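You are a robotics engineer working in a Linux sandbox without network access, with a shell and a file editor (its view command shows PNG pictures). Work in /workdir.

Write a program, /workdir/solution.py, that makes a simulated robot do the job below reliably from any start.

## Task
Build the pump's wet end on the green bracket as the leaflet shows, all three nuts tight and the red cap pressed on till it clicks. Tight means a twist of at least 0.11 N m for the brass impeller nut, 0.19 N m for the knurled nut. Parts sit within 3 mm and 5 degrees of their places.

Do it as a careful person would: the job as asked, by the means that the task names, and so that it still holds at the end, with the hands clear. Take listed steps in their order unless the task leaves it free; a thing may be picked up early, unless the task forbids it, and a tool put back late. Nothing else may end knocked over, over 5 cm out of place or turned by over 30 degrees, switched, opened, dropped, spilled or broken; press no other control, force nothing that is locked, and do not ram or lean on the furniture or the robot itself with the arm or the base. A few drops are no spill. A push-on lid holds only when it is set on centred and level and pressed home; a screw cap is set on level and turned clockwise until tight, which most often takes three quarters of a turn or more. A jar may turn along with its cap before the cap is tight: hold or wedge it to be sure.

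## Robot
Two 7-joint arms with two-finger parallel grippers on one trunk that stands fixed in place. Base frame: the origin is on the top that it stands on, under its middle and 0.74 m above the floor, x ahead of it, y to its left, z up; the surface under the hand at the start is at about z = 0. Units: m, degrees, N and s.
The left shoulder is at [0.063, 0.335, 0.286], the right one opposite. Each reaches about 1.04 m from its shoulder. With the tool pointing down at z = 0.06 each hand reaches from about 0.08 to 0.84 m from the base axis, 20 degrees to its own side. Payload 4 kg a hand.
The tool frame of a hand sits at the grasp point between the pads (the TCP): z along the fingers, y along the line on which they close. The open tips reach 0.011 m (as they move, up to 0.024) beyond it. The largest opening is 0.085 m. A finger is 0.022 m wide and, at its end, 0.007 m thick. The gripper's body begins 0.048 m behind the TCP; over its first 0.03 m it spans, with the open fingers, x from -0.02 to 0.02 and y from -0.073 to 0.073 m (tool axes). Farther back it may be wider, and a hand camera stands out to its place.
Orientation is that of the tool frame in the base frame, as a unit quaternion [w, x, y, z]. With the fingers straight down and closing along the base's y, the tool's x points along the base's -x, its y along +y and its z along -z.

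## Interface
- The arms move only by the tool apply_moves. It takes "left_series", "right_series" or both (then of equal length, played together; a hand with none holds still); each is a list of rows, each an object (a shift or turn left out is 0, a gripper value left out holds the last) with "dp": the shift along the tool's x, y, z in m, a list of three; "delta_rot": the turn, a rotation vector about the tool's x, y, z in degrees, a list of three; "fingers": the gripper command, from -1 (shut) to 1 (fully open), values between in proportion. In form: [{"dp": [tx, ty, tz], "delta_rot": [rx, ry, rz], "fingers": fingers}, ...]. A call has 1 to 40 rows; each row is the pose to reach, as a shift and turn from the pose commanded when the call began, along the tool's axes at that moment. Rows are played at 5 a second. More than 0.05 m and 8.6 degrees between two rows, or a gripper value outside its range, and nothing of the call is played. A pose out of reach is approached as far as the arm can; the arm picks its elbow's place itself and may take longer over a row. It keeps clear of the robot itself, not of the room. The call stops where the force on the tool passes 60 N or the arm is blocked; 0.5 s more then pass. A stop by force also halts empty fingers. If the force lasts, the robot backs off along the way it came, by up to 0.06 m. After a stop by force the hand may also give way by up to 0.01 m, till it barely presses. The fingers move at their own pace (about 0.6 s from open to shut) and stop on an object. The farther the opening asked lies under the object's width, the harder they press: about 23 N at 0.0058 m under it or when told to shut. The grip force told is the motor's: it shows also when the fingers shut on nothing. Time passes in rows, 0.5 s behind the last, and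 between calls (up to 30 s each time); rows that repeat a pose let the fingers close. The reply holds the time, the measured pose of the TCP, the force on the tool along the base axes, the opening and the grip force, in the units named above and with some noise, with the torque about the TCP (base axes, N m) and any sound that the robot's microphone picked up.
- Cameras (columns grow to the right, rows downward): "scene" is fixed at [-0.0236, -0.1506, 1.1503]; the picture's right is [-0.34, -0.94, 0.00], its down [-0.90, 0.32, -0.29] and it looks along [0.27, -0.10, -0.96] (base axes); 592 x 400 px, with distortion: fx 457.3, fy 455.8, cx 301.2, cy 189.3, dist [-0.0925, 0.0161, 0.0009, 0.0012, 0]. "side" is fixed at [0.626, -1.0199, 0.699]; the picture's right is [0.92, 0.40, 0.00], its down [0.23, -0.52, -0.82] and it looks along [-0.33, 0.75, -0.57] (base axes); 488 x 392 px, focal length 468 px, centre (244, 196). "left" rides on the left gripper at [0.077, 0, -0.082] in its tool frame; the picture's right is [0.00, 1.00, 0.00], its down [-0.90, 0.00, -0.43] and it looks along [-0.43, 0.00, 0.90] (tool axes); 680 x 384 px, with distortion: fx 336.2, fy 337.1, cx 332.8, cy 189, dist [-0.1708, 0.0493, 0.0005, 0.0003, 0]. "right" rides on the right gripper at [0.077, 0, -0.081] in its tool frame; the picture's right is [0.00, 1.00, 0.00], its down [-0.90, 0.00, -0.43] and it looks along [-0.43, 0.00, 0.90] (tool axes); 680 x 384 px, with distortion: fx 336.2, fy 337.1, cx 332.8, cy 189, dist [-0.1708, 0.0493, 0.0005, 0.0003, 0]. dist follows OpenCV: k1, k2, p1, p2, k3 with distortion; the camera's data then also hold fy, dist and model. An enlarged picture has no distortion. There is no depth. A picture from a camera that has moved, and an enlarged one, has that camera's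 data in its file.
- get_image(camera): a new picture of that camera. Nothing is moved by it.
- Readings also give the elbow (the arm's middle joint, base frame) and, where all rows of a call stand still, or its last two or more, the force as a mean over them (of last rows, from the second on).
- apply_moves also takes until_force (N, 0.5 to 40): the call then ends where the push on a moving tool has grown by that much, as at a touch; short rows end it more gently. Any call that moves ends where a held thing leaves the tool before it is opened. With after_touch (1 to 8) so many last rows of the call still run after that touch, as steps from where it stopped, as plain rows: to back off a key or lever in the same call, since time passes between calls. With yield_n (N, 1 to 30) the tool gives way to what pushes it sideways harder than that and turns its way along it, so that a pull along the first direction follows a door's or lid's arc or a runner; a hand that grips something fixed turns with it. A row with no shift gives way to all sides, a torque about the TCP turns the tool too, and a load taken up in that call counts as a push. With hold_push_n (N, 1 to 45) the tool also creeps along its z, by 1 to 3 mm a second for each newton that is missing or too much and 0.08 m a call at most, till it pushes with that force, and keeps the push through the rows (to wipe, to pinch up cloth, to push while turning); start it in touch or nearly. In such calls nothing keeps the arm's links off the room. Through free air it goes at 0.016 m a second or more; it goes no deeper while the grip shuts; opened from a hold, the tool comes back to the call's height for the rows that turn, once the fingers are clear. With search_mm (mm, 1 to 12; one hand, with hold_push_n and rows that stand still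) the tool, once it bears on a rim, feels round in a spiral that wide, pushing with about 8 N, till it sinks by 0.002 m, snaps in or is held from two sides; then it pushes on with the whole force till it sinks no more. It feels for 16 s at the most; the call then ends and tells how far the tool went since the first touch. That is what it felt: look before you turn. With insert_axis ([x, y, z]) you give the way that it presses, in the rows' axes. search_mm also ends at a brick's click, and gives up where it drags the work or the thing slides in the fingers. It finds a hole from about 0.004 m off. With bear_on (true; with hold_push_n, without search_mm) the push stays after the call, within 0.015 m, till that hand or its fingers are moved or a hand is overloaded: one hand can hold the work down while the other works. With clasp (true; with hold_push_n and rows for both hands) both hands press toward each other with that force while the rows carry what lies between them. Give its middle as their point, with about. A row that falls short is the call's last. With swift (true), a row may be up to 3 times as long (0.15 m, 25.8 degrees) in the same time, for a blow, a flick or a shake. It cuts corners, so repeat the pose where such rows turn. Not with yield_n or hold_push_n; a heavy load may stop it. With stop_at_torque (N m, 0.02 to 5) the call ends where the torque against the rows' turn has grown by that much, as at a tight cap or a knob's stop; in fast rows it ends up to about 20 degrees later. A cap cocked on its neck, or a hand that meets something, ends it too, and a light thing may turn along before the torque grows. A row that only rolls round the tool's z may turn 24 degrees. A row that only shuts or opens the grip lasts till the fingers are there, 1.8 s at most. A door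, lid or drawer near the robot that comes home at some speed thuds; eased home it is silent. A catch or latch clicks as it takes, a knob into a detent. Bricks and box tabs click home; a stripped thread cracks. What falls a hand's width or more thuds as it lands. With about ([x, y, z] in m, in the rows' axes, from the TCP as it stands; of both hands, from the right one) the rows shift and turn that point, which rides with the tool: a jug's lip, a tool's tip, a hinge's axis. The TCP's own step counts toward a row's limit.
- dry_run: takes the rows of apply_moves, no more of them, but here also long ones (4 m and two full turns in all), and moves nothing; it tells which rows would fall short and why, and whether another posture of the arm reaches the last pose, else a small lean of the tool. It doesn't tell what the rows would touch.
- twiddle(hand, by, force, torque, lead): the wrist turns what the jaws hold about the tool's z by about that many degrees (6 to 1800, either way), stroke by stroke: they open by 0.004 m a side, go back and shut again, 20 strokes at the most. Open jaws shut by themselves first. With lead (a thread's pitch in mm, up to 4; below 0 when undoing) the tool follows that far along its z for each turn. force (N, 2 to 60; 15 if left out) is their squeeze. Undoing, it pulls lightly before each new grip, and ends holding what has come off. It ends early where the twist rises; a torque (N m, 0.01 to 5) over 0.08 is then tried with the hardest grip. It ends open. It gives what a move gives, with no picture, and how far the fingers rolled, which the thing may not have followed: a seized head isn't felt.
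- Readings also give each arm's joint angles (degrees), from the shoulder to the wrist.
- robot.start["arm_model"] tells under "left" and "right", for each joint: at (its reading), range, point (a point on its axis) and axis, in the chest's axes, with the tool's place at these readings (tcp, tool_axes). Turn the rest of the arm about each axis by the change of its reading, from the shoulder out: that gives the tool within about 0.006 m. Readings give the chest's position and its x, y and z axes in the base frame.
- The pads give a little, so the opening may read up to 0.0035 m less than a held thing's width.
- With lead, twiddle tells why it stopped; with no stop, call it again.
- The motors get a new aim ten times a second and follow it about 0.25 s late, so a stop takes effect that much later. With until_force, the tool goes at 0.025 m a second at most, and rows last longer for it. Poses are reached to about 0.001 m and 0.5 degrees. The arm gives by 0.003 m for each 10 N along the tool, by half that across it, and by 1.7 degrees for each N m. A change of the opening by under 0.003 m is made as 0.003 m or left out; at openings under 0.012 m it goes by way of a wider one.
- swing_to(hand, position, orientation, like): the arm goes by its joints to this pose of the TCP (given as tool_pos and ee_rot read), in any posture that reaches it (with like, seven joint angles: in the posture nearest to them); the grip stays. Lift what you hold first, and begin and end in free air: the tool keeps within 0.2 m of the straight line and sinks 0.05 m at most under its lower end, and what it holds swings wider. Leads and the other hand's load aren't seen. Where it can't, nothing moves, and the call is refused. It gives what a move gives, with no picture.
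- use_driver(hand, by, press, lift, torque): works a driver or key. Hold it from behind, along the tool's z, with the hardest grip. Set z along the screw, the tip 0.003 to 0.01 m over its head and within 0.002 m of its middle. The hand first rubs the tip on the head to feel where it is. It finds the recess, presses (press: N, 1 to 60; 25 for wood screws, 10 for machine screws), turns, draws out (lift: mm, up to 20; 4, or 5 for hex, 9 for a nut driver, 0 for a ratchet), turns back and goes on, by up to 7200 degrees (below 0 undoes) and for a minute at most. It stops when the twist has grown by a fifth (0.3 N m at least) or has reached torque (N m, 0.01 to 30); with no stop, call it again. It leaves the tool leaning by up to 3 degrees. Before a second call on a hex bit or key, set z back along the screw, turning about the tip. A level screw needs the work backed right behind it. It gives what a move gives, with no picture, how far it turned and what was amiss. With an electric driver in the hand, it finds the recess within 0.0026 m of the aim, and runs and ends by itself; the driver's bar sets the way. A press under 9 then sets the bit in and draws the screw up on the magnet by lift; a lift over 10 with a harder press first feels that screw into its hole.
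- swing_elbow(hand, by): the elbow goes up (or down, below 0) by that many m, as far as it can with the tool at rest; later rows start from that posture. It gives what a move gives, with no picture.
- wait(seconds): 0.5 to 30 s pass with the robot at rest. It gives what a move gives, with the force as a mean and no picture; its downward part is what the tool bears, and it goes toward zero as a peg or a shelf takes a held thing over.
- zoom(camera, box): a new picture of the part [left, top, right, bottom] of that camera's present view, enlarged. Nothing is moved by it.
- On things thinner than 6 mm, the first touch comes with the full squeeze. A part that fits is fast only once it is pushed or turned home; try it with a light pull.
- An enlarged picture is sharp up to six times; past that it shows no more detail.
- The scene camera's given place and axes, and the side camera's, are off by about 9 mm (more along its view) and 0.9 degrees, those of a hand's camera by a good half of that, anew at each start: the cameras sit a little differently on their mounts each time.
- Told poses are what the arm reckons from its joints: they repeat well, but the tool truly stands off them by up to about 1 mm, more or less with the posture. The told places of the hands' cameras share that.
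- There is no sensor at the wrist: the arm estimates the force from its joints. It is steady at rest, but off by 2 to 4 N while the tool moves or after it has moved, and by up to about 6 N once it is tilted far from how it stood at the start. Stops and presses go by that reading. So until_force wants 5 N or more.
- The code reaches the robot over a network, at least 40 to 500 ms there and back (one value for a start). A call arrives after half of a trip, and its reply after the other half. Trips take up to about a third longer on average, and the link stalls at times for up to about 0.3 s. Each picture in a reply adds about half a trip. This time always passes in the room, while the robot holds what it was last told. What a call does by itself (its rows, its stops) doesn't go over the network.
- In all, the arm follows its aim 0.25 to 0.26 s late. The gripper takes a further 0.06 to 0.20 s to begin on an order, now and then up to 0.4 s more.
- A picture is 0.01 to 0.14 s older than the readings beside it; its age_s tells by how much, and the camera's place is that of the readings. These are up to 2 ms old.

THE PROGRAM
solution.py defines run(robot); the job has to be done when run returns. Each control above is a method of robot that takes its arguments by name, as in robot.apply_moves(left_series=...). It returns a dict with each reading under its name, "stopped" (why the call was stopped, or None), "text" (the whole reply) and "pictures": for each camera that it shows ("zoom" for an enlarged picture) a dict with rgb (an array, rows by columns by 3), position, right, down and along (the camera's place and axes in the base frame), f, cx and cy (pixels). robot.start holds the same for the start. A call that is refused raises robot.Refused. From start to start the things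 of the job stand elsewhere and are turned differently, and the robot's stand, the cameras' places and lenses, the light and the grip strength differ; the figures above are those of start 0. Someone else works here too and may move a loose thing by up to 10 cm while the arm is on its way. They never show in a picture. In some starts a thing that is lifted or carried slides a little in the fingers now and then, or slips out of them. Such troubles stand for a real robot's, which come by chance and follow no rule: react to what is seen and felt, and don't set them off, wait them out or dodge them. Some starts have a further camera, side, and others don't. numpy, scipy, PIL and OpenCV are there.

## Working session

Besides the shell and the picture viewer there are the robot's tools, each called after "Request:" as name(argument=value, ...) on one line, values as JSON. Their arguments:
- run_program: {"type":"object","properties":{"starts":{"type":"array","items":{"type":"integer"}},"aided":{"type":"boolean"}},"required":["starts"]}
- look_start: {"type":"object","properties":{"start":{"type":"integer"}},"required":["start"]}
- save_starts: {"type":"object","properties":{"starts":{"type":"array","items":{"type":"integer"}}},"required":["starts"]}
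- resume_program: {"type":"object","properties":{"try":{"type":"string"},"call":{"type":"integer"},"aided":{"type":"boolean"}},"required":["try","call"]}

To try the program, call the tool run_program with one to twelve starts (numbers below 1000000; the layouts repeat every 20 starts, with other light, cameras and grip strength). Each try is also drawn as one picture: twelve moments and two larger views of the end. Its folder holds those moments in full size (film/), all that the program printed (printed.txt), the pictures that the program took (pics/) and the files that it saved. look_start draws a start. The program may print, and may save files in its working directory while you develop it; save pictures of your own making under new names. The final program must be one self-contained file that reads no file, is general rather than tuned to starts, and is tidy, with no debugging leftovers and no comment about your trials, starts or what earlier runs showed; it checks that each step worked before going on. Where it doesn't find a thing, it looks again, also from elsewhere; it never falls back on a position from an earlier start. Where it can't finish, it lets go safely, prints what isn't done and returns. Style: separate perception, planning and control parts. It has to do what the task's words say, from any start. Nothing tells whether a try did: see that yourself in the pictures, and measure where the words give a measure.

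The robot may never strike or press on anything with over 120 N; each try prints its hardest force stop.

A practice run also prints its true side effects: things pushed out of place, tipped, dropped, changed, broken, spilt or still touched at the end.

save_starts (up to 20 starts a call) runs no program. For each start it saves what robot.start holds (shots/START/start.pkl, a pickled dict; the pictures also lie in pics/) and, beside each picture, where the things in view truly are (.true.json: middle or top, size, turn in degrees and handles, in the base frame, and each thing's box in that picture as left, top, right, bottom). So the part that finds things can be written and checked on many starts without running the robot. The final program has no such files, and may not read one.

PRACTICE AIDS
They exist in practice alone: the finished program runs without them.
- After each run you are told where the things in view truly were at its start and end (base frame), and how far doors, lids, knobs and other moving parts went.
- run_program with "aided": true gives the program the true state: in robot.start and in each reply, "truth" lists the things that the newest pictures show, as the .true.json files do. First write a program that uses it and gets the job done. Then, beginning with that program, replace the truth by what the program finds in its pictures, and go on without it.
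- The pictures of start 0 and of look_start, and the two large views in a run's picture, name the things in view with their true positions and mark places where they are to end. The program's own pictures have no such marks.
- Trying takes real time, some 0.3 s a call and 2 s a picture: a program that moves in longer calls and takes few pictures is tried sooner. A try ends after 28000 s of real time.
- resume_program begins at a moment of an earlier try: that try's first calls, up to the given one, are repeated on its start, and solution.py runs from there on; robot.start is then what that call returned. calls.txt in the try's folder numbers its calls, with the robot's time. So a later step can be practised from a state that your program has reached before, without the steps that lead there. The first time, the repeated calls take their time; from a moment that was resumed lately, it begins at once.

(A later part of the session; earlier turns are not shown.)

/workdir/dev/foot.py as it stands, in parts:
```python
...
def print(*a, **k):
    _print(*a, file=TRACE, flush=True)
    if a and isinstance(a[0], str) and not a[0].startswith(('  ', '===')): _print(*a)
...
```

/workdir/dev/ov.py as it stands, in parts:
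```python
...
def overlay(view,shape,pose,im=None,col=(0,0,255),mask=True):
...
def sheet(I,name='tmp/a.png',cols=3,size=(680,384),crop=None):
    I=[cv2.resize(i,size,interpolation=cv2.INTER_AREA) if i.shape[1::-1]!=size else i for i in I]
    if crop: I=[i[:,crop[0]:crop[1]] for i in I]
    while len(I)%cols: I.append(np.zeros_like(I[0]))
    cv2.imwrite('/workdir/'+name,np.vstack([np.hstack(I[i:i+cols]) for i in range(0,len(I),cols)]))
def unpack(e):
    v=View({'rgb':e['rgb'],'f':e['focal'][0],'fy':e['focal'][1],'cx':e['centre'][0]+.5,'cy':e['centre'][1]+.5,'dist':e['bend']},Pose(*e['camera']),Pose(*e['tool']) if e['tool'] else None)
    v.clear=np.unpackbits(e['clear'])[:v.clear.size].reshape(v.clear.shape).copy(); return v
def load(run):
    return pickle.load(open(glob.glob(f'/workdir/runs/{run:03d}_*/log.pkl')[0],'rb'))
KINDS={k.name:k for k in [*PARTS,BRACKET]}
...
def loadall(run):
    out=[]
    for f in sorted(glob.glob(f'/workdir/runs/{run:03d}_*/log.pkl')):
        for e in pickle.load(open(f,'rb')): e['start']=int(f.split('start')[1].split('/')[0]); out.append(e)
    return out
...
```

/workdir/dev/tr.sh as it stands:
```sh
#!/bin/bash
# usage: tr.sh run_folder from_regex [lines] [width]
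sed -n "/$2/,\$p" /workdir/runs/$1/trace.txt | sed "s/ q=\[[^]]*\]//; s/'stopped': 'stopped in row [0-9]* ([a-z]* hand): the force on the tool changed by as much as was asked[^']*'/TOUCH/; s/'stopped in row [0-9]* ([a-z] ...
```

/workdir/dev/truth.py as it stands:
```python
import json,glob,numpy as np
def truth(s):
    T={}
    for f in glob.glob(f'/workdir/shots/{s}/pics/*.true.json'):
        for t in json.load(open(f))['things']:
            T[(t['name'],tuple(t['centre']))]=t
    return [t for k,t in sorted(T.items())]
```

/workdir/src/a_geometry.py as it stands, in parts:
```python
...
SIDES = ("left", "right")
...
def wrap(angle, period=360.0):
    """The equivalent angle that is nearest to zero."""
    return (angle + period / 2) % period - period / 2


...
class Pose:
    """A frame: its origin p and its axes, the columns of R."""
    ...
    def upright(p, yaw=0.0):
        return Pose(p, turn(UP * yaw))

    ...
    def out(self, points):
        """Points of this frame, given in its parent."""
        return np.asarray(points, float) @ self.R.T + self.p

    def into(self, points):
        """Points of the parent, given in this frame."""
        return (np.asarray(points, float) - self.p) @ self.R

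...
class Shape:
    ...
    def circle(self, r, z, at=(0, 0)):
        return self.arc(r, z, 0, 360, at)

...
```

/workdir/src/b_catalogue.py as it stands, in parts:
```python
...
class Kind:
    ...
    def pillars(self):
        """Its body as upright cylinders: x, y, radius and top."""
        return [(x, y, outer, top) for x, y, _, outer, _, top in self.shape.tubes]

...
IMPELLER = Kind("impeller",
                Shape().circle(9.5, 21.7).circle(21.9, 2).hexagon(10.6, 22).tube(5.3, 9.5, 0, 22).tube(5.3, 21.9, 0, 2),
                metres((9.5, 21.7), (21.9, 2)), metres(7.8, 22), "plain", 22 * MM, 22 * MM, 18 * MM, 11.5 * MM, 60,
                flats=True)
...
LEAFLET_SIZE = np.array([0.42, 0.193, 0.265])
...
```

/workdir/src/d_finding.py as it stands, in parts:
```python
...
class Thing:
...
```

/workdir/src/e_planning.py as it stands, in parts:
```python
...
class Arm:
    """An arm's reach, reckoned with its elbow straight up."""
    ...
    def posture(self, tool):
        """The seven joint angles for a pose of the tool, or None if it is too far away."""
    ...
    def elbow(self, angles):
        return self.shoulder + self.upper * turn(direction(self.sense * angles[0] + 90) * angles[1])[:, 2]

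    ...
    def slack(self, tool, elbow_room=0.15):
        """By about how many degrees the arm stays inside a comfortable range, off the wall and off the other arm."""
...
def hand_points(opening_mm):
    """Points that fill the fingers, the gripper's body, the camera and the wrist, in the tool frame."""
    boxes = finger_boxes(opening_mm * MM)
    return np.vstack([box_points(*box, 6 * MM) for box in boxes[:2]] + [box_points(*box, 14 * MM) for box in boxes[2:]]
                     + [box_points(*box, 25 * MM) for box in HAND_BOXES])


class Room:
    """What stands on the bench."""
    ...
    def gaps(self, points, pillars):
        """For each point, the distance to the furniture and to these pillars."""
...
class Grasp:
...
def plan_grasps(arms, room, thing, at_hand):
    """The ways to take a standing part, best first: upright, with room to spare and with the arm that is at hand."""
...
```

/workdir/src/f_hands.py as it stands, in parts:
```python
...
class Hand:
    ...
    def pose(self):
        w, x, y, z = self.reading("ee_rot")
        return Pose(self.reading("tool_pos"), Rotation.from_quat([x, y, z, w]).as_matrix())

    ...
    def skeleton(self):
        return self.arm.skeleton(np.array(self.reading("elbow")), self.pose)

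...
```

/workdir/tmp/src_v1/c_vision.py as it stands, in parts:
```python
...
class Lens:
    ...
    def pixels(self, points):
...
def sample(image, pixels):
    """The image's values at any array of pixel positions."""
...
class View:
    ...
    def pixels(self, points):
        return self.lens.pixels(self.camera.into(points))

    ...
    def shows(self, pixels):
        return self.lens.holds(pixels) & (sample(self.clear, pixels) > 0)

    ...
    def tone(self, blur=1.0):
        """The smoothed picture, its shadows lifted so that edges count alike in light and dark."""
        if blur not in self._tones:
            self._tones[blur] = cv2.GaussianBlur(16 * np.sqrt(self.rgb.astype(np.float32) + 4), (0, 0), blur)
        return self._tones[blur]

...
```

Request:
run_program(starts=[40,41,45,49], aided=true)

```text
start 40: the program ran to its end; ended at 1741 s after 687 calls; force stops 0; side effects: none; picture: runs/017_start40/film.png
truly, at the start (base frame, m): ceramic seal ring middle [0.322, 0.009, 0.005], turned -21.0 degrees; spring seal middle [0.243, -0.159, 0.008], turned 63.0 degrees; steel seal chamber middle [0.12, 0.189, 0.014], turned 18.0 degrees; impeller middle [0.108, -0.118, 0.011], turned -20.0 degrees; impeller middle [0.16, -0.17, 0.011], turned 139.0 degrees; impeller middle [0.19, -0.092, 0.011], turned -131.0 degrees; diffuser ring middle [0.275, -0.426, 0.013], turned 15.0 degrees; diffuser ring middle [0.56, -0.439, 0.013], turned 135.0 degrees; inlet cover middle [0.58, -0.252, 0.027], turned 70.0 degrees; brass impeller nut middle [0.5, -0.164, 0.008], turned 28.0 degrees; knurled nut middle [0.715, -0.413, 0.009], turned -132.0 degrees; knurled nut middle [0.473, -0.293, 0.009], turned 126.0 degrees; red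 dust cap middle [0.461, -0.03, 0.008], turned 44.0 degrees; leaflet middle [0.586, 0.077, 0.133], turned -46.0 degrees
truly, at the end (base frame, m): ceramic seal ring middle [0.368, -0.127, 0.039], turned 17.0 degrees; spring seal middle [0.368, -0.128, 0.051], turned 59.0 degrees; steel seal chamber middle [0.365, -0.136, 0.05], turned 24.0 degrees; impeller middle [0.368, -0.127, 0.098], turned -45.0 degrees; impeller middle [0.202, -0.037, 0.011], turned 135.0 degrees; impeller middle [0.368, -0.127, 0.076], turned -105.0 degrees; diffuser ring middle [0.366, -0.127, 0.096], turned 174.0 degrees; diffuser ring middle [0.366, -0.129, 0.074], turned 107.0 degrees; inlet cover middle [0.371, -0.131, 0.139], turned 136.0 degrees; brass impeller nut middle [0.368, -0.127, 0.133], turned -9.0 degrees; knurled nut middle [0.405, -0.164, 0.127], turned -93.0 degrees; knurled nut middle [0.163, 0.044, 0.009], turned 122.0 degrees; red dust cap middle [0.461, -0.03, 0.008], turned 44.0 degrees; leaflet middle [0.586, 0.077, 0.133], turned -46.0 degrees
Trouble with the ceramic seal ring: it is no longer where it was.
Trouble with the impeller: it does not go down.
Trouble with the diffuser ring: it does not go down.
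Trouble with the impeller: the fingers met something.
Trouble with the impeller: it does not go down.
Trouble with the knurled nut: it lies askew in the fingers.
Trouble with the knurled nuts: the grip shut on nothing.
Trouble with the knurled nuts: the arm fell short.
Trouble with the knurled nuts: the arm fell short.
Trouble with the knurled nuts: the arm fell short.
Trouble with the knurled nuts: it is not on its thread.
Trouble with the knurled nuts: it is not on its thread.
Trouble with the knurled nuts: it is not on its thread.
Trouble with the knurled nuts: it is not on its thread.
Stopping: the knurled nuts could not be managed.
Not done: knurled nut, red cap.
real 1178 cpu 46

start 41: the program ran to its end; ended at 522 s after 383 calls; force stops 0; side effects: none; picture: runs/017_start41/film.png
truly, at the start (base frame, m): ceramic seal ring middle [0.388, 0.13, 0.005], turned 77.0 degrees; spring seal middle [0.299, 0.338, 0.008], turned -164.0 degrees; steel seal chamber middle [0.385, 0.265, 0.014], turned -35.0 degrees; impeller middle [0.206, 0.432, 0.011], turned 46.0 degrees; impeller middle [0.524, 0.42, 0.011], turned -97.0 degrees; impeller middle [0.368, 0.441, 0.011], turned -162.0 degrees; diffuser ring middle [0.227, 0.329, 0.013], turned -168.0 degrees; diffuser ring middle [0.402, 0.035, 0.013], turned -151.0 degrees; inlet cover middle [0.259, -0.124, 0.027], turned 88.0 degrees; brass impeller nut middle [0.103, -0.223, 0.008], turned 164.0 degrees; knurled nut middle [0.079, -0.024, 0.009], turned 140.0 degrees; knurled nut middle [0.308, -0.236, 0.009], turned 106.0 degrees; red dust cap middle [0.405, -0.125, 0.008], turned 60.0 degrees; leaflet middle [0.568, 0.096, 0.133], turned -93.0 degrees; diffuser carton middle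 [0.59, 0.68, 0.06], turned -86.0 degrees
truly, at the end (base frame, m): ceramic seal ring middle [0.27, 0.15, 0.039], turned 143.0 degrees; spring seal middle [0.27, 0.15, 0.051], turned -99.0 degrees; steel seal chamber middle [0.27, 0.149, 0.048], turned -90.0 degrees; impeller middle [0.27, 0.15, 0.093], turned -90.0 degrees; impeller middle [0.524, 0.42, 0.011], turned -97.0 degrees; impeller middle [0.27, 0.15, 0.071], turned -30.0 degrees; diffuser ring middle [0.27, 0.148, 0.093], turned -24.0 degrees; diffuser ring middle [0.27, 0.149, 0.071], turned -50.0 degrees; inlet cover middle [0.259, -0.124, 0.027], turned 88.0 degrees; brass impeller nut middle [0.103, -0.223, 0.008], turned 164.0 degrees; knurled nut middle [0.079, -0.024, 0.009], turned 140.0 degrees; knurled nut middle [0.308, -0.236, 0.009], turned 106.0 degrees; red dust cap middle [0.405, -0.125, 0.008], turned 60.0 degrees; leaflet middle [0.568, 0.096, 0.133], turned -93.0 degrees
Trouble with the seal chamber: it is no longer where it was.
Trouble with the impeller: the fingers met something.
Trouble with the diffuser ring: the diffuser ring left the fingers.
Trouble with the impeller: none is to be seen within reach.
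Trouble with the impeller: none is to be seen within reach.
Trouble with the impeller: none is to be seen within reach.
Trouble with the impeller: none is to be seen within reach.
Trouble with the impeller: none is to be seen within reach.
Trouble with the impeller: none is to be seen within reach.
Trouble with the impeller: none is to be seen within reach.
Trouble with the impeller: none is to be seen within reach.
Stopping: the impeller could not be managed.
Not done: impeller, brass nut, inlet cover, knurled nut, knurled nut, red cap.
real 289 cpu 54

start 45: the program ran to its end; ended at 1092 s after 633 calls; force stops 0; side effects: none; picture: runs/017_start45/film.png
truly, at the start (base frame, m): ceramic seal ring middle [0.099, 0.09, 0.005], turned 103.0 degrees; spring seal middle [0.094, 0.043, 0.008], turned -107.0 degrees; steel seal chamber middle [0.383, 0.271, 0.014], turned 41.0 degrees; impeller middle [0.104, -0.024, 0.011], turned -173.0 degrees; impeller middle [0.243, 0.145, 0.011], turned -22.0 degrees; impeller middle [0.137, 0.168, 0.011], turned 60.0 degrees; diffuser ring middle [0.374, -0.155, 0.013], turned 19.0 degrees; diffuser ring middle [0.091, -0.442, 0.013], turned -130.0 degrees; inlet cover middle [0.238, -0.328, 0.027], turned -54.0 degrees; brass impeller nut middle [0.31, 0.11, 0.008], turned -50.0 degrees; knurled nut middle [0.125, -0.199, 0.009], turned -74.0 degrees; knurled nut middle [0.074, -0.222, 0.009], turned 29.0 degrees; red dust cap middle [0.34, 0.018, 0.008], turned 138.0 degrees; leaflet middle [0.532, -0.03, 0.133], turned -89.0 degrees
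truly, at the end (base frame, m): ceramic seal ring middle [0.22, 0.0, 0.038], turned 125.0 degrees; spring seal middle [0.22, 0.0, 0.051], turned -57.0 degrees; steel seal chamber middle [0.223, -0.011, 0.052], turned 28.0 degrees; impeller middle [0.104, -0.024, 0.011], turned -173.0 degrees; impeller middle [0.252, 0.182, 0.011], turned -30.0 degrees; impeller middle [0.137, 0.168, 0.011], turned 60.0 degrees; diffuser ring middle [0.374, -0.155, 0.013], turned 19.0 degrees; diffuser ring middle [0.091, -0.442, 0.013], turned -130.0 degrees; inlet cover middle [0.238, -0.328, 0.027], turned -54.0 degrees; brass impeller nut middle [0.31, 0.11, 0.008], turned -50.0 degrees; knurled nut middle [0.125, -0.199, 0.009], turned -74.0 degrees; knurled nut middle [0.074, -0.222, 0.009], turned 29.0 degrees; red dust cap middle [0.34, 0.018, 0.008], turned 138.0 degrees
Trouble with the impeller: it does not go down.
Trouble with the impeller: it does not go down.
Trouble with the impeller: it does not go down.
Trouble with the impeller: it does not go down.
Trouble with the impeller: it does not go down.
Trouble with the impeller: it does not go down.
Trouble with the impeller: it does not go down.
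Trouble with the impeller: it does not go down.
Stopping: the impeller could not be managed.
Not done: impeller, diffuser ring, impeller, diffuser ring, impeller, brass nut, inlet cover, knurled nut, knurled nut, red cap.
real 631 cpu 32

start 49: the program ran to its end; ended at 413 s after 346 calls; force stops 0; side effects: none; picture: runs/017_start49/film.png
truly, at the start (base frame, m): ceramic seal ring middle [0.538, 0.107, 0.005], turned -108.0 degrees; spring seal middle [0.297, 0.204, 0.008], turned 75.0 degrees; steel seal chamber middle [0.349, 0.302, 0.014], turned -64.0 degrees; impeller middle [0.368, 0.445, 0.011], turned 121.0 degrees; impeller middle [0.541, 0.223, 0.011], turned -32.0 degrees; impeller middle [0.554, 0.415, 0.011], turned -91.0 degrees; diffuser ring middle [0.262, -0.138, 0.013], turned 41.0 degrees; diffuser ring middle [0.057, 0.175, 0.013], turned 179.0 degrees; inlet cover middle [0.117, -0.056, 0.027], turned 44.0 degrees; brass impeller nut middle [0.48, 0.07, 0.008], turned -124.0 degrees; knurled nut middle [0.173, -0.092, 0.009], turned -121.0 degrees; knurled nut middle [0.21, 0.1, 0.009], turned -70.0 degrees; red dust cap middle [0.34, -0.077, 0.008], turned -16.0 degrees; leaflet middle [0.581, -0.098, 0.133], turned -136.0 degrees
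truly, at the end (base frame, m): ceramic seal ring middle [0.368, 0.127, 0.039], turned 179.0 degrees; spring seal middle [0.368, 0.127, 0.051], turned 19.0 degrees; steel seal chamber middle [0.368, 0.127, 0.048], turned -113.0 degrees; impeller middle [0.367, 0.128, 0.093], turned 105.0 degrees; impeller middle [0.541, 0.223, 0.011], turned -32.0 degrees; impeller middle [0.368, 0.127, 0.071], turned -76.0 degrees; diffuser ring middle [0.368, 0.128, 0.071], turned -29.0 degrees; diffuser ring middle [0.057, 0.175, 0.013], turned 179.0 degrees; inlet cover middle [0.117, -0.056, 0.027], turned 44.0 degrees; brass impeller nut middle [0.48, 0.07, 0.008], turned -124.0 degrees; knurled nut middle [0.173, -0.092, 0.009], turned -121.0 degrees; knurled nut middle [0.21, 0.1, 0.009], turned -70.0 degrees; red dust cap middle [0.34, -0.077, 0.008], turned -16.0 degrees; leaflet middle [0.581, -0.098, 0.133], turned -136.0 degrees
Trouble with the diffuser ring: it is no longer where it was.
Trouble with the diffuser ring: it is no longer where it was.
Trouble with the diffuser ring: it is no longer where it was.
Trouble with the diffuser ring: it is no longer where it was.
Trouble with the diffuser ring: it is no longer where it was.
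Trouble with the diffuser ring: it is no longer where it was.
Trouble with the diffuser ring: it is no longer where it was.
Trouble with the diffuser ring: it is no longer where it was.
Stopping: the diffuser ring could not be managed.
Not done: diffuser ring, impeller, brass nut, inlet cover, knurled nut, knurled nut, red cap.
real 224 cpu 40
```

```bash
cd /workdir; dev/tr.sh 017_start40 '=== step 2 ' 32; echo; dev/tr.sh 017_start45 '=== step 2 ' 32;  echo; dev/tr.sh 017_start41 '=== step 2 ' 70 | sed -n '/held/,/=== step 3/p'
```

```text
=== step 2 seal chamber call 137 real 113
  #139 l  p=[123.8, 176.1, 80.7] yaw=120.1 Fz=-1.0] w=72.4 
  recognise [('seal ', 0.58)] [119.0, 188.0] -> seal chamber [119.7, 190.7, -0.4] yaw=0.0 tilt=0.0 s=0.61  | true-est [0.3, -1.7, 0.9] tilt 0
  scan 1 0.1 s; missing {}
  #142 l  p=[124.1, 179.1, 44.6] yaw=120.1 Fz=-0.3] w=72.4 
  #143 l  p=[126.3, 179.5, 43.7] yaw=120.1 Fz=-1.0] w=72.4 
  recognise [('seal ', 0.61)] [120.0, 191.0] -> seal chamber [119.3, 190.3, -0.5] yaw=0.0 tilt=0.0 s=0.69  | true-est [0.7, -1.3, 1.0] tilt 0
  #145 l {uf8} p=[125.5, 179.5, 24.4] yaw=120.1 Fz=0.8] w=72.4 
  #146 l  p=[125.5, 179.4, 24.6] yaw=120.1 Fz=0.9] w=72.4 
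  recognise [('seal ', 0.69)] [119.0, 190.0] -> seal chamber [119.2, 190.2, -0.4] yaw=0.0 tilt=0.0 s=0.73  | true-est [0.8, -1.2, 0.9] tilt 0
  #148 l  p=[125.9, 179.3, 24.6] yaw=120.1 Fz=1.0] w=59.2 
  #149 l  p=[125.7, 178.8, 79.2] yaw=120.0 Fz=-3.4] w=59.2 
  #150 l  p=[270.8, 96.5, 45.4] yaw=120.1 Fz=-1.2] w=59.2 
  #151 l {uf6} p=[270.2, 96.4, 24.5] yaw=120.1 Fz=-0.4] w=59.2 {TOUCH, 'stopped in row 6 (left hand)': "the force on the tool changed by as much as was asked; the commanded pose now lies on the row's 
  #152 l  p=[270.2, 96.4, 24.4] yaw=120.1 Fz=-0.7] w=72.4 
  #153 l  p=[269.7, 96.7, 79.6] yaw=120.1 Fz=-0.2] w=72.7 
  #155 l  p=[264.2, 107.5, 87.9] yaw=135.1 Fz=0.5] w=72.7 
  recognise [('seal ', 1.0)] [264.0, 107.0] -> seal chamber [264.6, 107.1, -0.7] yaw=0.0 tilt=0.0 s=0.51  | true-est [0.4, -1.1, 1.2] tilt 0
  scan 1 0.4 s; missing {}
  #158 l  p=[264.0, 107.7, 51.2] yaw=135.0 Fz=1.6] w=72.7 
  #159 l  p=[264.8, 106.3, 51.3] yaw=135.0 Fz=1.5] w=72.7 
  #160 l  p=[265.2, 107.3, 51.4] yaw=135.0 Fz=0.9] w=72.4 
  recognise [('seal ', 0.51)] [265.0, 107.0] -> seal chamber [264.8, 106.9, -0.6] yaw=0.0 tilt=0.0 s=0.56  | true-est [0.2, -0.9, 1.1] tilt 0
  #162 l {uf8} p=[264.8, 107.2, 32.4] yaw=135.0 Fz=0.8] w=72.4 
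  #163 l  p=[264.9, 107.1, 32.6] yaw=135.0 Fz=0.7] w=72.4 
  recognise [('seal ', 0.56)] [265.0, 107.0] -> seal chamber [264.5, 106.9, -0.3] yaw=0.0 tilt=0.0 s=0.60  | true-est [0.5, -0.9, 0.8] tilt 0
  #165 l  p=[264.9, 107.0, 32.5] yaw=135.0 Fz=0.9] w=59.6 
  #166 l  p=[264.8, 107.1, 87.3] yaw=135.0 Fz=-0.3] w=59.6 
  #167 l  p=[368.8, -126.1, 183.0] yaw=130.3 Fz=-0.5] w=59.6 
  held seal chamber [0.4, 0.6, 32.8] yaw=135.0 tilt=0.2 s=0.58 was [-0.0, 0.0, 32.8] 135.0  | true-est [0.0, -1.4, 0.5] tilt 0
  refit [-0.18, -0.03, 0.18] 0.04 0.69
  #170 l  p=[369.4, -125.4, 172.1] yaw=130.3 Fz=-1.6] w=59.6 

=== step 2 seal chamber call 123 real 99
  #125 r  p=[383.8, 271.2, 88.9] yaw=-89.8 Fz=-0.9] w=72.5 
  recognise [('seal ', 0.7)] [384.0, 271.0] -> seal chamber [382.7, 271.4, -0.3] yaw=0.0 tilt=0.0 s=0.77  | true-est [0.3, -0.4, 0.8] tilt 0
  scan 1 0.4 s; missing {}
  #128 r  p=[381.5, 272.0, 52.1] yaw=-89.8 Fz=-1.0] w=72.5 
  #129 r  p=[383.5, 271.3, 51.3] yaw=-89.8 Fz=0.0] w=72.5 
  #130 r  p=[382.5, 271.0, 52.6] yaw=-90.3 Fz=-0.1] w=72.5 
  recognise [('seal ', 0.77)] [383.0, 271.0] -> seal chamber [382.5, 271.4, -0.6] yaw=0.0 tilt=0.0 s=0.71  | true-est [0.5, -0.4, 1.1] tilt 0
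  #132 r {uf8} p=[382.2, 271.0, 32.4] yaw=-90.3 Fz=1.1] w=72.5 
  #133 r  p=[382.2, 271.0, 32.7] yaw=-90.3 Fz=0.9] w=72.5 
  recognise [('seal ', 0.71)] [383.0, 271.0] -> seal chamber [382.3, 271.4, -0.5] yaw=0.0 tilt=0.0 s=0.73  | true-est [0.7, -0.4, 1.0] tilt 0
  #135 r  p=[382.3, 271.0, 32.7] yaw=-90.3 Fz=0.6] w=59.5 
  #136 r  p=[381.6, 270.8, 88.3] yaw=-90.3 Fz=-3.6] w=59.5 
  #137 r  p=[218.4, 0.7, 184.8] yaw=-100.1 Fz=-2.6] w=59.5 
  held seal chamber [-0.5, 0.5, 33.0] yaw=-90.3 tilt=0.3 s=0.75 was [0.4, 0.0, 33.2] -90.3  | true-est [-0.3, -0.7, -0.3] tilt 0
  refit [0.13, -0.37, 0.32] -0.04 0.76
  #140 r  p=[218.1, 0.7, 173.5] yaw=-100.1 Fz=-1.4] w=59.5 
  #141 r  p=[219.5, 1.1, 172.5] yaw=-100.1 Fz=-2.1] w=59.5 
  #142 r {uf10} p=[219.7, 2.0, 89.6] yaw=-100.1 Fz=-1.6] w=59.5 
  #143 r  p=[219.6, 1.9, 89.2] yaw=-100.1 Fz=0.0] w=72.5 
  #144 r  p=[220.0, 1.3, 179.7] yaw=-100.1 Fz=-0.4] w=72.5 
  seated seal chamber [219.8, 0.9, 60.9] yaw=-90.1 tilt=0.2 s=0.23 off [0.1, 0.1, 27.2]  | true-est [0.2, -0.9, -23.4] tilt 0
=== step 3 impeller call 145 real 113
  #147 r  p=[244.0, 147.3, 89.7] yaw=-112.0 Fz=-0.9] w=30.0 
  recognise [('impel', 0.85)] [244.0, 147.0] -> impeller [242.7, 146.0, -0.6] yaw=7.8 tilt=0.0 s=0.73  | true-est [0.3, -1.0, 0.6] tilt 0
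  scan 1 0.3 s; missing {}
  #150 r  p=[243.0, 146.8, 51.8] yaw=-112.0 Fz=-0.5] w=30.0 
  #151 r  p=[242.8, 146.8, 50.9] yaw=-112.0 Fz=-0.4] w=30.0 
  #152 r  p=[242.6, 145.4, 51.9] yaw=-112.6 Fz=-0.4] w=30.0 
  #153 r  p=[242.8, 145.3, 50.7] yaw=-112.2 Fz=-1.3] w=30.0 
  recognise [('impel', 0.73)] [243.0, 146.0] -> impeller [242.7, 145.8, -0.4] yaw=8.1 tilt=0.0 s=0.70  | true-est [0.3, -0.8, 0.4] tilt 0
  #155 r {uf8} p=[242.6, 145.6, 34.8] yaw=-112.2 Fz=-0.2] w=30.0 

  held seal chamber [0.1, -0.1, 33.1] yaw=-45.2 tilt=0.5 s=0.70 was [0.6, 0.0, 33.4] -45.2  | true-est [-0.2, -0.7, -1.1] tilt 0
  refit [-0.2, 0.21, 0.12] -0.05 0.79
  #151 r  p=[270.2, 149.7, 173.7] yaw=-99.7 Fz=-1.5] w=59.6 
  #152 r  p=[270.1, 149.9, 172.8] yaw=-100.1 Fz=-1.6] w=59.6 
  #153 r {uf10} p=[269.8, 150.1, 89.2] yaw=-100.1 Fz=-0.2] w=59.6 
  #154 r  p=[269.9, 150.1, 89.5] yaw=-100.1 Fz=0.8] w=72.0 
  #155 r  p=[269.9, 149.7, 179.6] yaw=-100.1 Fz=0.0] w=72.0 
  seated seal chamber [269.9, 150.6, 34.7] yaw=-89.9 tilt=0.4 s=0.80 off [-0.3, 0.6, 0.8]  | true-est [0.1, -0.7, -0.2] tilt 0
=== step 3 impeller call 156 real 124
  held impeller [0.7, -0.3, 35.4] yaw=-60.2 tilt=1.3 s=0.44 was [0.3, 0.0, 35.2] -60.1  | true-est [0.2, -0.4, -0.1] tilt 0
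  refit [-0.23, 0.43, 0.3] -0.03 0.78
  #177 l  p=[269.6, 150.1, 176.2] yaw=119.7 Fz=1.1] w=17.6 
  #178 l {uf10} p=[269.9, 150.4, 158.6] yaw=119.7 Fz=1.3] w=17.6 {TOUCH, 'stopped in row 3 (left hand)': "the force on the tool changed by as much as was asked; the commanded pose now lies on the row'
  #179 l  p=[269.8, 150.3, 162.0] yaw=119.7 Fz=0.5] w=17.6 
  #180 l {uf10} p=[269.2, 150.9, 157.8] yaw=119.7 Fz=2.1] w=17.6 {TOUCH, 'stopped in row 2 (left hand)': "the force on the tool changed by as much as was asked; the commanded pose now lies on the row'
  #181 l {'hold_push_n': 9, 'search_mm': 2} p=[269.4, 151.5, 95.2] yaw=119.1 Fz=1.7] w=17.6 {'stopped': 'stopped in row 3 (left hand): it sank and bears again, or is held from two sides; the commanded
  #182 l {uf10} p=[269.4, 151.6, 95.1] yaw=119.1 Fz=6.6] w=17.6 
  #183 l  p=[269.4, 151.6, 95.1] yaw=119.2 Fz=1.0] w=30.0 
  #184 l  p=[269.3, 151.8, 180.0] yaw=119.2 Fz=0.6] w=30.0 
  seated impeller [270.0, 149.8, 59.4] yaw=-60.2 tilt=0.1 s=0.55 off [-0.5, 0.3, 0.2]  | true-est [-0.0, 0.2, 0.6] tilt 0
=== step 4 diffuser ring call 185 real 154
  #187 l  p=[403.1, 34.7, 86.5] yaw=0.2 Fz=1.6] w=72.5 
  recognise [('diffu', 0.8)] [403.0, 34.0] -> diffuser ring [402.8, 34.4, 0.2] yaw=0.0 tilt=0.0 s=0.74  | true-est [-0.8, 0.6, 0.3] tilt 0
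  scan 1 0.3 s; missing {}
  #190 l  p=[402.8, 34.9, 49.9] yaw=0.2 Fz=0.2] w=72.5 
  recognise [('diffu', 0.74)] [403.0, 34.0] -> diffuser ring [403.2, 34.5, -0.1] yaw=0.0 tilt=0.0 s=0.70  | true-est [-1.2, 0.5, 0.6] tilt 0
  #192 l {uf8} p=[403.5, 35.2, 31.3] yaw=0.2 Fz=1.5] w=72.5 
  #193 l  p=[403.8, 35.1, 31.5] yaw=0.2 Fz=1.4] w=72.5 
  recognise [('diffu', 0.7)] [403.0, 35.0] -> diffuser ring [403.0, 34.3, 0.2] yaw=0.0 tilt=0.0 s=0.70  | true-est [-1.0, 0.7, 0.3] tilt 0
  #195 l  p=[403.7, 35.2, 31.5] yaw=0.2 Fz=1.5] w=59.6 
  #196 l  p=[403.1, 35.7, 86.4] yaw=0.2 Fz=0.0] w=59.6 
```

```bash
cd /workdir; dev/tr.sh 017_start40 '^  #170 ' 6; echo; dev/tr.sh 017_start41 '=== step 7 ' 24 170; echo; dev/tr.sh 017_start49 '=== step 6 ' 14 170; python dev/r4.py 17 0.5 2>&1 | tail -5; cat dev/r4.py
```

```text
  #170 l  p=[369.4, -125.4, 172.1] yaw=130.3 Fz=-1.6] w=59.6 
  #171 l  p=[367.5, -125.5, 172.7] yaw=129.8 Fz=-1.3] w=59.6 
  #172 l  p=[368.5, -125.8, 172.9] yaw=129.8 Fz=-1.3] w=59.6 
  #173 l  p=[367.2, -125.0, 172.4] yaw=130.3 Fz=-1.6] w=59.6 
  #174 l {uf10} p=[367.9, -125.4, 88.9] yaw=130.3 Fz=0.4] w=59.6 
  #175 l  p=[367.9, -125.4, 89.2] yaw=130.3 Fz=1.9] w=72.4 

=== step 7 impeller call 318 real 240
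Trouble with the impeller: none is to be seen within reach.
  #319 l  p=[270.3, 148.6, 200.5] yaw=100.3 Fz=-1.1] w=72.0 
  #321 l  p=[286.7, 103.9, 300.0] yaw=170.1 Fz=1.0] w=85.3 
  scan 4 1.9 s; missing {'impeller': 1}
  #327 l  p=[368.6, 247.1, 299.7] yaw=165.1 Fz=1.1] w=85.3 
  recognise [('impel', 0.76), ('sprin', 0.51)] [525.0, 420.0] -> impeller [525.2, 420.7, -0.3] yaw=52.8 tilt=0.0 s=0.89  | true-est [-1.2, -0.7, 0.3] tilt 0
  scan 4 3.0 s; missing {}
Trouble with the impeller: none is to be seen within reach.
  #333 l  p=[368.6, 247.3, 320.7] yaw=165.2 Fz=0.3] w=85.3 
  #335 l  p=[368.9, 247.3, 300.1] yaw=165.1 Fz=0.8] w=85.3 
  recognise [('impel', 0.76), ('sprin', 0.52)] [525.0, 420.0] -> impeller [525.2, 420.6, -0.3] yaw=52.9 tilt=0.0 s=0.89  | true-est [-1.2, -0.6, 0.3] tilt 0
  scan 4 2.9 s; missing {}
Trouble with the impeller: none is to be seen within reach.
  #341 l  p=[368.2, 247.2, 320.6] yaw=165.2 Fz=-1.3] w=85.3 
  #343 l  p=[368.7, 247.6, 300.3] yaw=165.1 Fz=0.7] w=85.3 
  recognise [('impel', 0.76), ('sprin', 0.53)] [525.0, 420.0] -> impeller [525.2, 420.6, -0.3] yaw=52.7 tilt=0.0 s=0.89  | true-est [-1.2, -0.6, 0.3] tilt 0
  scan 4 2.8 s; missing {}
Trouble with the impeller: none is to be seen within reach.
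  #349 l  p=[368.4, 247.4, 320.5] yaw=165.2 Fz=-0.1] w=85.3 
  #351 l  p=[368.5, 247.3, 300.1] yaw=165.1 Fz=0.9] w=85.3 
  recognise [('impel', 0.78), ('sprin', 0.52)] [525.0, 420.0] -> impeller [525.3, 420.7, -0.3] yaw=52.9 tilt=0.0 s=0.88  | true-est [-1.3, -0.7, 0.3] tilt 0
  scan 4 3.0 s; missing {}
Trouble with the impeller: none is to be seen within reach.

=== step 6 diffuser ring call 200 real 140
  #202 l  p=[62.7, 162.0, 77.1] yaw=120.5 Fz=0.1] w=72.4 
  recognise [('diffu', 0.77)] [56.0, 175.0] -> diffuser ring [55.9, 175.9, -0.2] yaw=0.0 tilt=0.0 s=0.74  | true-est [1.1, -0.9, 0.7] tilt 0
  scan 1 0.1 s; missing {}
  #205 l  p=[61.8, 163.4, 41.1] yaw=120.5 Fz=0.1] w=72.4 
  #206 l  p=[62.4, 164.2, 40.9] yaw=120.1 Fz=-0.1] w=72.4 
  recognise [('diffu', 0.74)] [56.0, 176.0] -> diffuser ring [55.8, 176.0, -0.1] yaw=0.0 tilt=0.0 s=0.74  | true-est [1.2, -1.0, 0.6] tilt 0
  #208 l {uf8} p=[62.6, 164.4, 23.2] yaw=120.0 Fz=0.5] w=72.4 
  #209 l  p=[62.6, 164.4, 23.2] yaw=120.1 Fz=0.5] w=72.4 
  recognise [('diffu', 0.74)] [56.0, 176.0] -> None  | true-est [1.2, -1.0, 0.6] tilt 0
Trouble with the diffuser ring: it is no longer where it was.
  #211 l  p=[63.0, 164.4, 200.3] yaw=120.1 Fz=-1.0] w=72.4 
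  #213 l  p=[143.6, 19.8, 299.4] yaw=69.9 Fz=0.0] w=85.3 
  recognise [('seal ', 0.78), ('seal ', 0.73)] [57.0, 173.0] -> diffuser ring [55.9, 175.7, -1.2] yaw=0.0 tilt=0.0 s=0.72  | true-est [1.1, -0.7, 1.7] tilt 0
49 diffuser ring 0.76 0.75 1.0 [26.5 27.5 27. ]
49 diffuser ring 0.75 0.74 1.0 [25.  26.  25.5]
49 diffuser ring 0.75 0.75 1.0 [25. 26. 25.]
49 diffuser ring 0.75 0.74 1.0 [24.5 25.  25. ]
49 diffuser ring 0.74 0.75 1.0 [25. 26. 25.]
exec(open('/workdir/dev/ov.py').read())
E=[e for e in loadall(int(sys.argv[1])) if e['tag']=='rec' and 'kind' not in e and e['guesses'][0][2]>float(sys.argv[2])]
I=[]
for e in E[:12]:
    v=unpack(e); n,p,s=e['guesses'][0]; k=KINDS[n]; f=fit_standing([v],k,Pose(*p),4*MM)
    print(e['start'],n,round(s,2),round(f.score,2),colour_share(v,k,f.pose),np.median(v.colours(f.pose.out(ring_points(*k.face))),axis=0))
    I.append(overlay(v,k.shape,f.pose))
sheet(I,cols=4,size=(453,256))
```

View /workdir/tmp/a.png

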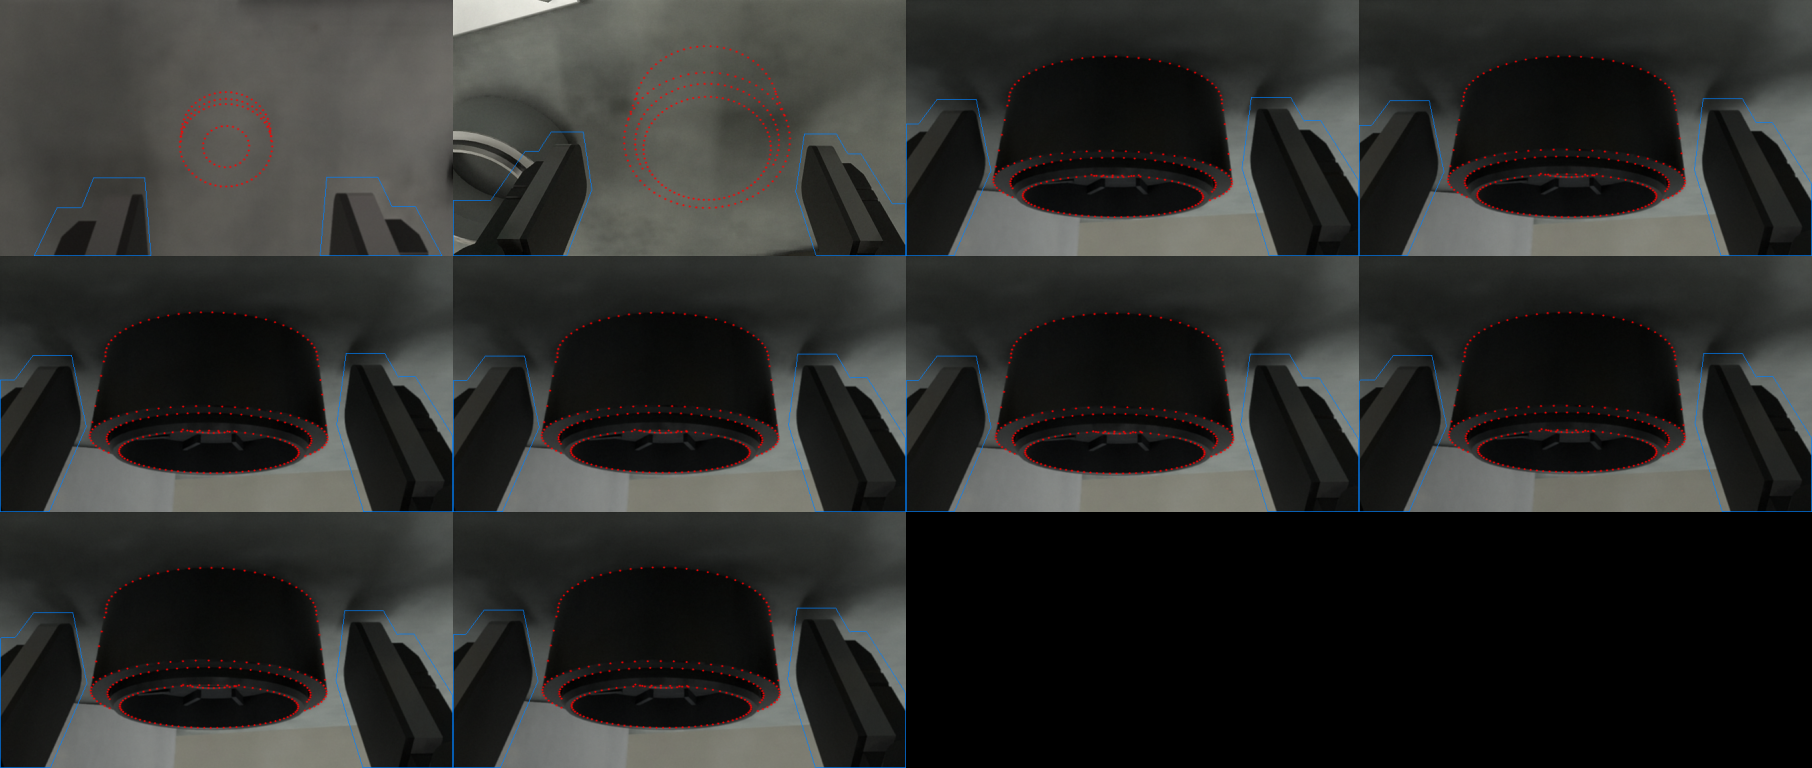

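```bash
cd /workdir; cat > tmp/v.py <<'P'
exec(open('/workdir/dev/ov.py').read())
def setup(run,i,start):
    S=pickle.load(open(f'/workdir/runs/{run}/state{i}.pkl','rb')); st=pickle.load(open(f'/workdir/shots/{start}/start.pkl','rb'))
    arms={s:Arm(st,s) for s in SIDES}; r=Room(arms.values()); r.bracket,r.leaflet=Pose(*S['bracket']),Pose(*S['leaflet'])
    r.loose=[Thing(KINDS[n],Pose(*p),s) for n,p,s in S['loose']]; r.built=[Thing(KINDS[n],Pose(*p),s) for n,p,s in S['built']]
    for s,o in (SIDES,SIDES[::-1]):
        P=Pose(*S['hands'][o]['parking']); arms[s].neighbour=arms[o].skeleton(arms[o].elbow(arms[o].posture(P)),P)
    return S,arms,r
S,arms,r=setup('017_start41',7,1)
t=[t for t in r.loose if t.kind is IMPELLER][0]
print(r.leaflet.p,r.leaflet.yaw,r.leaflet.into(t.pose.p))
print([(g.side,g.yaw,g.lean) for g in plan_grasps(arms,r,t,'left')][:5])
for lean in (0,-12,-20,-30):
  for yaw in np.arange(0,360,60)+t.pose.yaw:
    g=Grasp(t,'left',yaw,lean); pts=g.pose.out(hand_points(30)); gp=r.gaps(pts,r.pillars(t))
    print(lean,round(yaw),round(arms['left'].slack(g.pose)),round(gp.min()*1e3),(r.leaflet.into(pts[gp.argmin()])*1e3).round())
P
python tmp/v.py
```

```text
[0.53 0.08 0.  ] -92.00508534690935 [-0.34 -0.02 -0.  ]
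[]
0 53 20 -25 [-397.  -65.   98.]
0 113 20 -17 [-387.   41.   98.]
0 173 20 -42 [-413.  -30.   83.]
0 233 20 -25 [-397.  -65.   98.]
0 293 20 -25 [-404.  -58.  100.]
0 353 -2 -42 [-413.  -30.   83.]
-12 53 15 -11 [-381.  -76.   83.]
-12 113 17 -20 [-192.   17.  131.]
-12 173 15 -41 [-411.  -11.   83.]
-12 233 17 -53 [-466.   37.   72.]
-12 293 22 -49 [-457.  -38.   76.]
-12 353 8 -43 [-413.  -29.   79.]
-20 53 11 -4 [-374.  -68.   56.]
-20 113 15 -37 [-178.   24.  108.]
-20 173 11 -65 [-377.  162.  184.]
-20 233 15 -73 [-472.   41.   52.]
-20 293 22 -56 [-448.  -34.   65.]
-20 353 0 -44 [-414.  -38.   75.]
-30 53 -2 -5 [-201.  -78.   25.]
-30 113 12 -55 [-160.   78.  150.]
-30 173 7 -115 [-357.  211.  309.]
-30 233 12 -100 [-476.   44.   25.]
-30 293 22 -60 [-440.  -30.   54.]
-30 353 -54 -43 [-413.  -32.   78.]
```

```bash
cd /workdir; cat > tmp/v.py <<'P'
exec(open('/workdir/dev/ov.py').read()); exec(open('/workdir/dev/truth.py').read())
for s in range(20):
    T=truth(s); lf=[t for t in T if t['name']=='leaflet']
    if not lf: print(s,'no leaflet'); continue
    L=Pose.upright([*lf[0]['centre'][:2],0],lf[0]['yaw'])
    C=[(t['name'][:12],(L.into(t['centre'])[:2]*1e3).round().astype(int).tolist(),(np.array(t['size'])*1e3).astype(int).tolist(),round(wrap(t['yaw']-L.yaw))) for t in T if not any(k in t['name'] and 'carton' not in t['name'] for k in ('ring','seal','impeller','cover','nut','cap','leaflet'))]
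    near=[(t['name'][:7],(L.into(t['centre'])[:2]*1e3).round().astype(int).tolist()) for t in T if t['size'][2]<.056 and abs(L.into(t['centre'])[0])>.25 and L.into(t['centre'])[1]>-.2]
    print(s,C,near)
P
python tmp/v.py; grep -H leaflet runs/017*/trace.txt | cut -c1-100
```

```text
0 [] []
1 [('diffuser car', [-584, -9], [200, 140, 120], 7)] [('impelle', [-321, -61])]
2 [] []
3 [('diffuser car', [-479, 20], [200, 140, 120], 4)] [('knurled', [272, -113]), ('spring ', [-291, -122])]
4 [] [('diffuse', [474, -176]), ('impelle', [-261, -181])]
5 [] [('steel s', [-304, -144])]
6 [] [('ceramic', [-302, -135]), ('inlet c', [346, -187])]
7 [('diffuser car', [-505, 23], [200, 140, 120], 3)] []
8 [('diffuser car', [-552, 11], [200, 140, 120], 4)] []
9 [] [('diffuse', [257, -193])]
10 [] [('inlet c', [350, -169])]
11 [] [('knurled', [285, -112])]
12 [] []
13 [] []
14 [] []
15 [] []
16 [] [('red dus', [268, -148])]
17 [] [('ceramic', [-293, -146]), ('knurled', [403, -175])]
18 [] [('impelle', [-320, -186])]
19 [] []
runs/017_start40/trace.txt:  leaflet [558.5  41.4   0. ] -45.5 0.27
runs/017_start40/trace.txt:  leaflet [558.5  41.4   0. ] -45.5 0.27
runs/017_start40/trace.txt:  leaflet [594.1   69.37   0.  ] -45.5 0.48
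runs/017_start40/trace.txt:  leaflet [592.    71.51   0.  ] -46.5 0.5
runs/017_start41/trace.txt:  leaflet [574.42  88.82   0.  ] -93.0 0.24
runs/017_start41/trace.txt:  leaflet [574.26  85.82   0.  ] -93.0 0.24
runs/017_start41/trace.txt:  leaflet [523.8   78.46   0.  ] -93.0 0.35
runs/017_start41/trace.txt:  leaflet [529.95  81.14   0.  ] -92.0 0.37
runs/017_start45/trace.txt:  leaflet [490.96 -28.49   0.  ] -90.2 0.37
runs/017_start45/trace.txt:  leaflet [490.96 -28.49   0.  ] -89.2 0.39
runs/017_start45/trace.txt:  leaflet [531.1  -37.92   0.  ] -89.2 0.5
runs/017_start45/trace.txt:  leaflet [531.1  -37.92   0.  ] -90.2 0.51
runs/017_start49/trace.txt:  leaflet [540.89 -70.37   0.  ] -132.1 0.2
runs/017_start49/trace.txt:  leaflet [540.89 -70.37   0.  ] -132.1 0.2
runs/017_start49/trace.txt:  leaflet [629.12   4.89   0.  ] -138.1 0.4
runs/017_start49/trace.txt:  leaflet [629.12   4.89   0.  ] -138.1 0.4
```

```bash
cd /workdir; cat > tmp/v.py <<'P'
exec(open('/workdir/dev/ov.py').read()); exec(open('/workdir/dev/truth.py').read())
def draw(v,L,im,col):
    half,depth,top=LEAFLET_SIZE*[.5,.5,1]
    c=[(-half,-depth,0),(half,-depth,0),(half,depth,top),(-half,depth,top),(-half,-depth,0)]
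    pts=np.vstack([np.linspace(a,b,20) for a,b in zip(c,c[1:])]); P=L.out(pts); ok=v.camera.into(P)[:,2]>.02
    for p in v.pixels(P[ok]): cv2.circle(im,(int(p[0]),int(p[1])),2,col,-1)
I=[]
E=loadall(17)
for s in (40,41,45,49):
    es=[e for e in E if e['start']==s and e['tag']=='leaf']; v=unpack(es[-1])
    lf=[t for t in truth(s%20) if t['name']=='leaflet'][0]; L=Pose.upright([*lf['centre'][:2],0],lf['yaw'])
    S=pickle.load(open(f'/workdir/runs/017_start{s}/state0.pkl','rb'))
    im=overlay(v,None,None); draw(v,L,im,(0,255,0)); draw(v,Pose(*S['leaflet']),im,(0,0,255)); I.append(im)
    print(s,(Pose(*S['bracket']).into(L.p)*1e3).round(),round(wrap(L.yaw-Pose(*S['bracket']).yaw),1))
sheet(I,cols=2)
P
python tmp/v.py
```

```text
40 [  9. 298.   0.] -0.9
41 [ 54. 297.   0.] -3.0
45 [ 28. 313.   0.] 1.4
49 [  8. 311.   0.] -1.0
```

View /workdir/tmp/a.png

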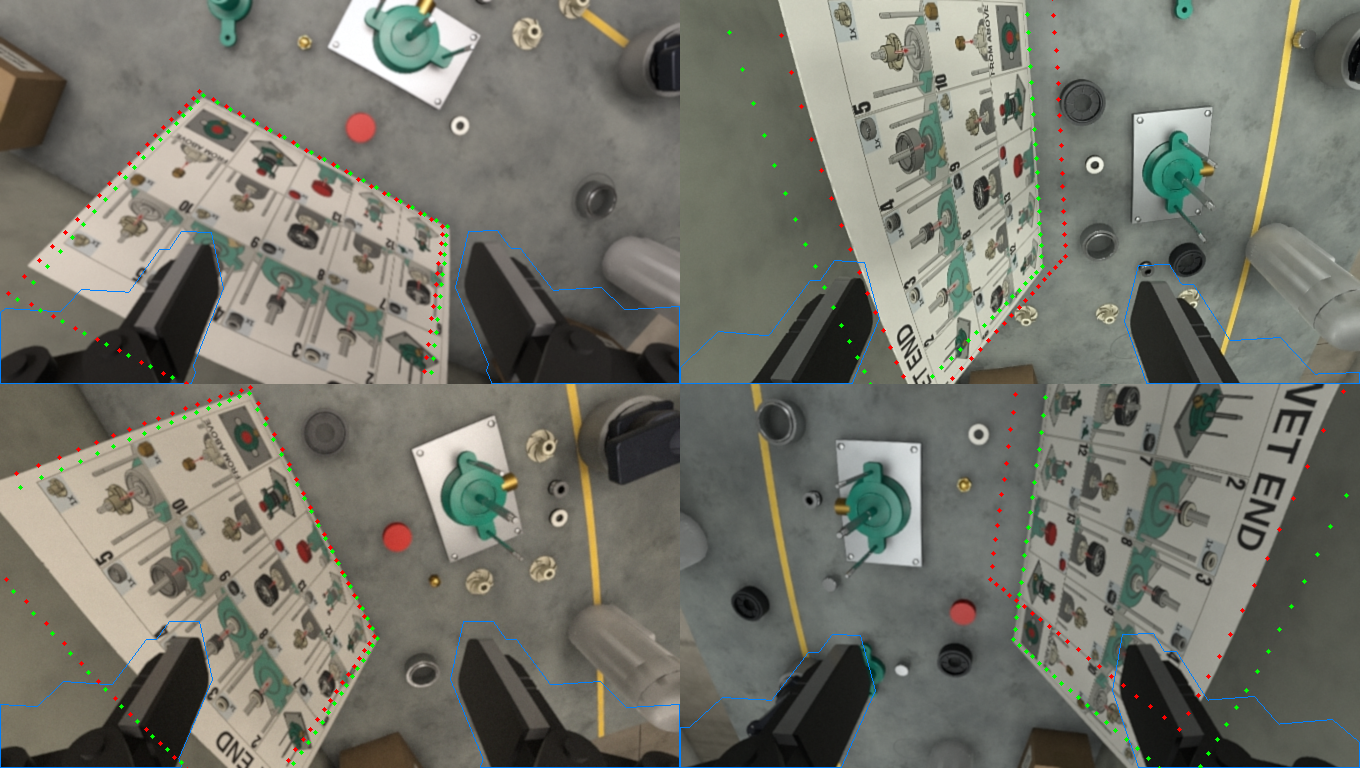

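```bash
cd /workdir; cat > tmp/v.py <<'P'
exec(open('/workdir/dev/ov.py').read()); exec(open('/workdir/dev/truth.py').read())
V=[]
for run in (11,17):
  E=loadall(run)
  for s in sorted({e['start'] for e in E}):
    es=[e for e in E if e['start']==s and e['tag']=='leaf']
    lf=[t for t in truth(s%20) if t['name']=='leaflet'][0]; L=Pose.upright([*lf['centre'][:2],0],lf['yaw'])
    if len(es)>4 and es[-1]['tool'] and run==17: V.append((s,unpack(es[-1]),L,lf['size']))
print([(s,sz) for s,_,_,sz in V])
def score(v,L,pts,inw):
    g=v.tone().mean(-1); a,b=(v.pixels(L.out(pts+k*inw*.002)) for k in (1,-1)); ok=v.shows(a)&v.shows(b)
    return (np.tanh((sample(g,a)-sample(g,b))/30)*ok).sum()/max(ok.sum(),5)
xs=np.linspace(-.2,.2,40)
for s,v,L,_ in V:
    f=max((score(v,L,np.c_[xs,xs*0+y,xs*0+.002],np.array([0,.5,.86])),y) for y in np.arange(-.12,-.07,.001))
    t=max((score(v,L,np.c_[xs,xs*0+y,xs*0+.265],-np.array([0,.5,.86])),y) for y in np.arange(-.05,.1,.001))
    u=np.linspace(0.02,.98,30)
    sd=[max((score(v,L,np.c_[u*0+x*sg,f[1]+u*(t[1]-f[1]),u*.265],np.array([-sg,0,0])),x) for x in np.arange(.19,.24,.001)) for sg in (1,-1)]
    print(s,np.round(f,3),np.round(t,3),np.round(sd,3).tolist())
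P
python tmp/v.py
```

```text
[(40, [0.42, 0.193, 0.265]), (41, [0.42, 0.193, 0.265]), (45, [0.42, 0.193, 0.265]), (49, [0.42, 0.193, 0.265])]
40 [ 0.57 -0.1 ] [0.96 0.06] [[0.863, 0.21], [0.845, 0.215]]
41 [ 0.46 -0.1 ] [0.97 0.06] [[0.0, 0.239], [0.665, 0.215]]
45 [ 0.55 -0.1 ] [0.95 0.05] [[0.908, 0.212], [0.675, 0.208]]
49 [ 0.45 -0.1 ] [0.97 0.05] [[0.661, 0.213], [0.0, 0.239]]
```

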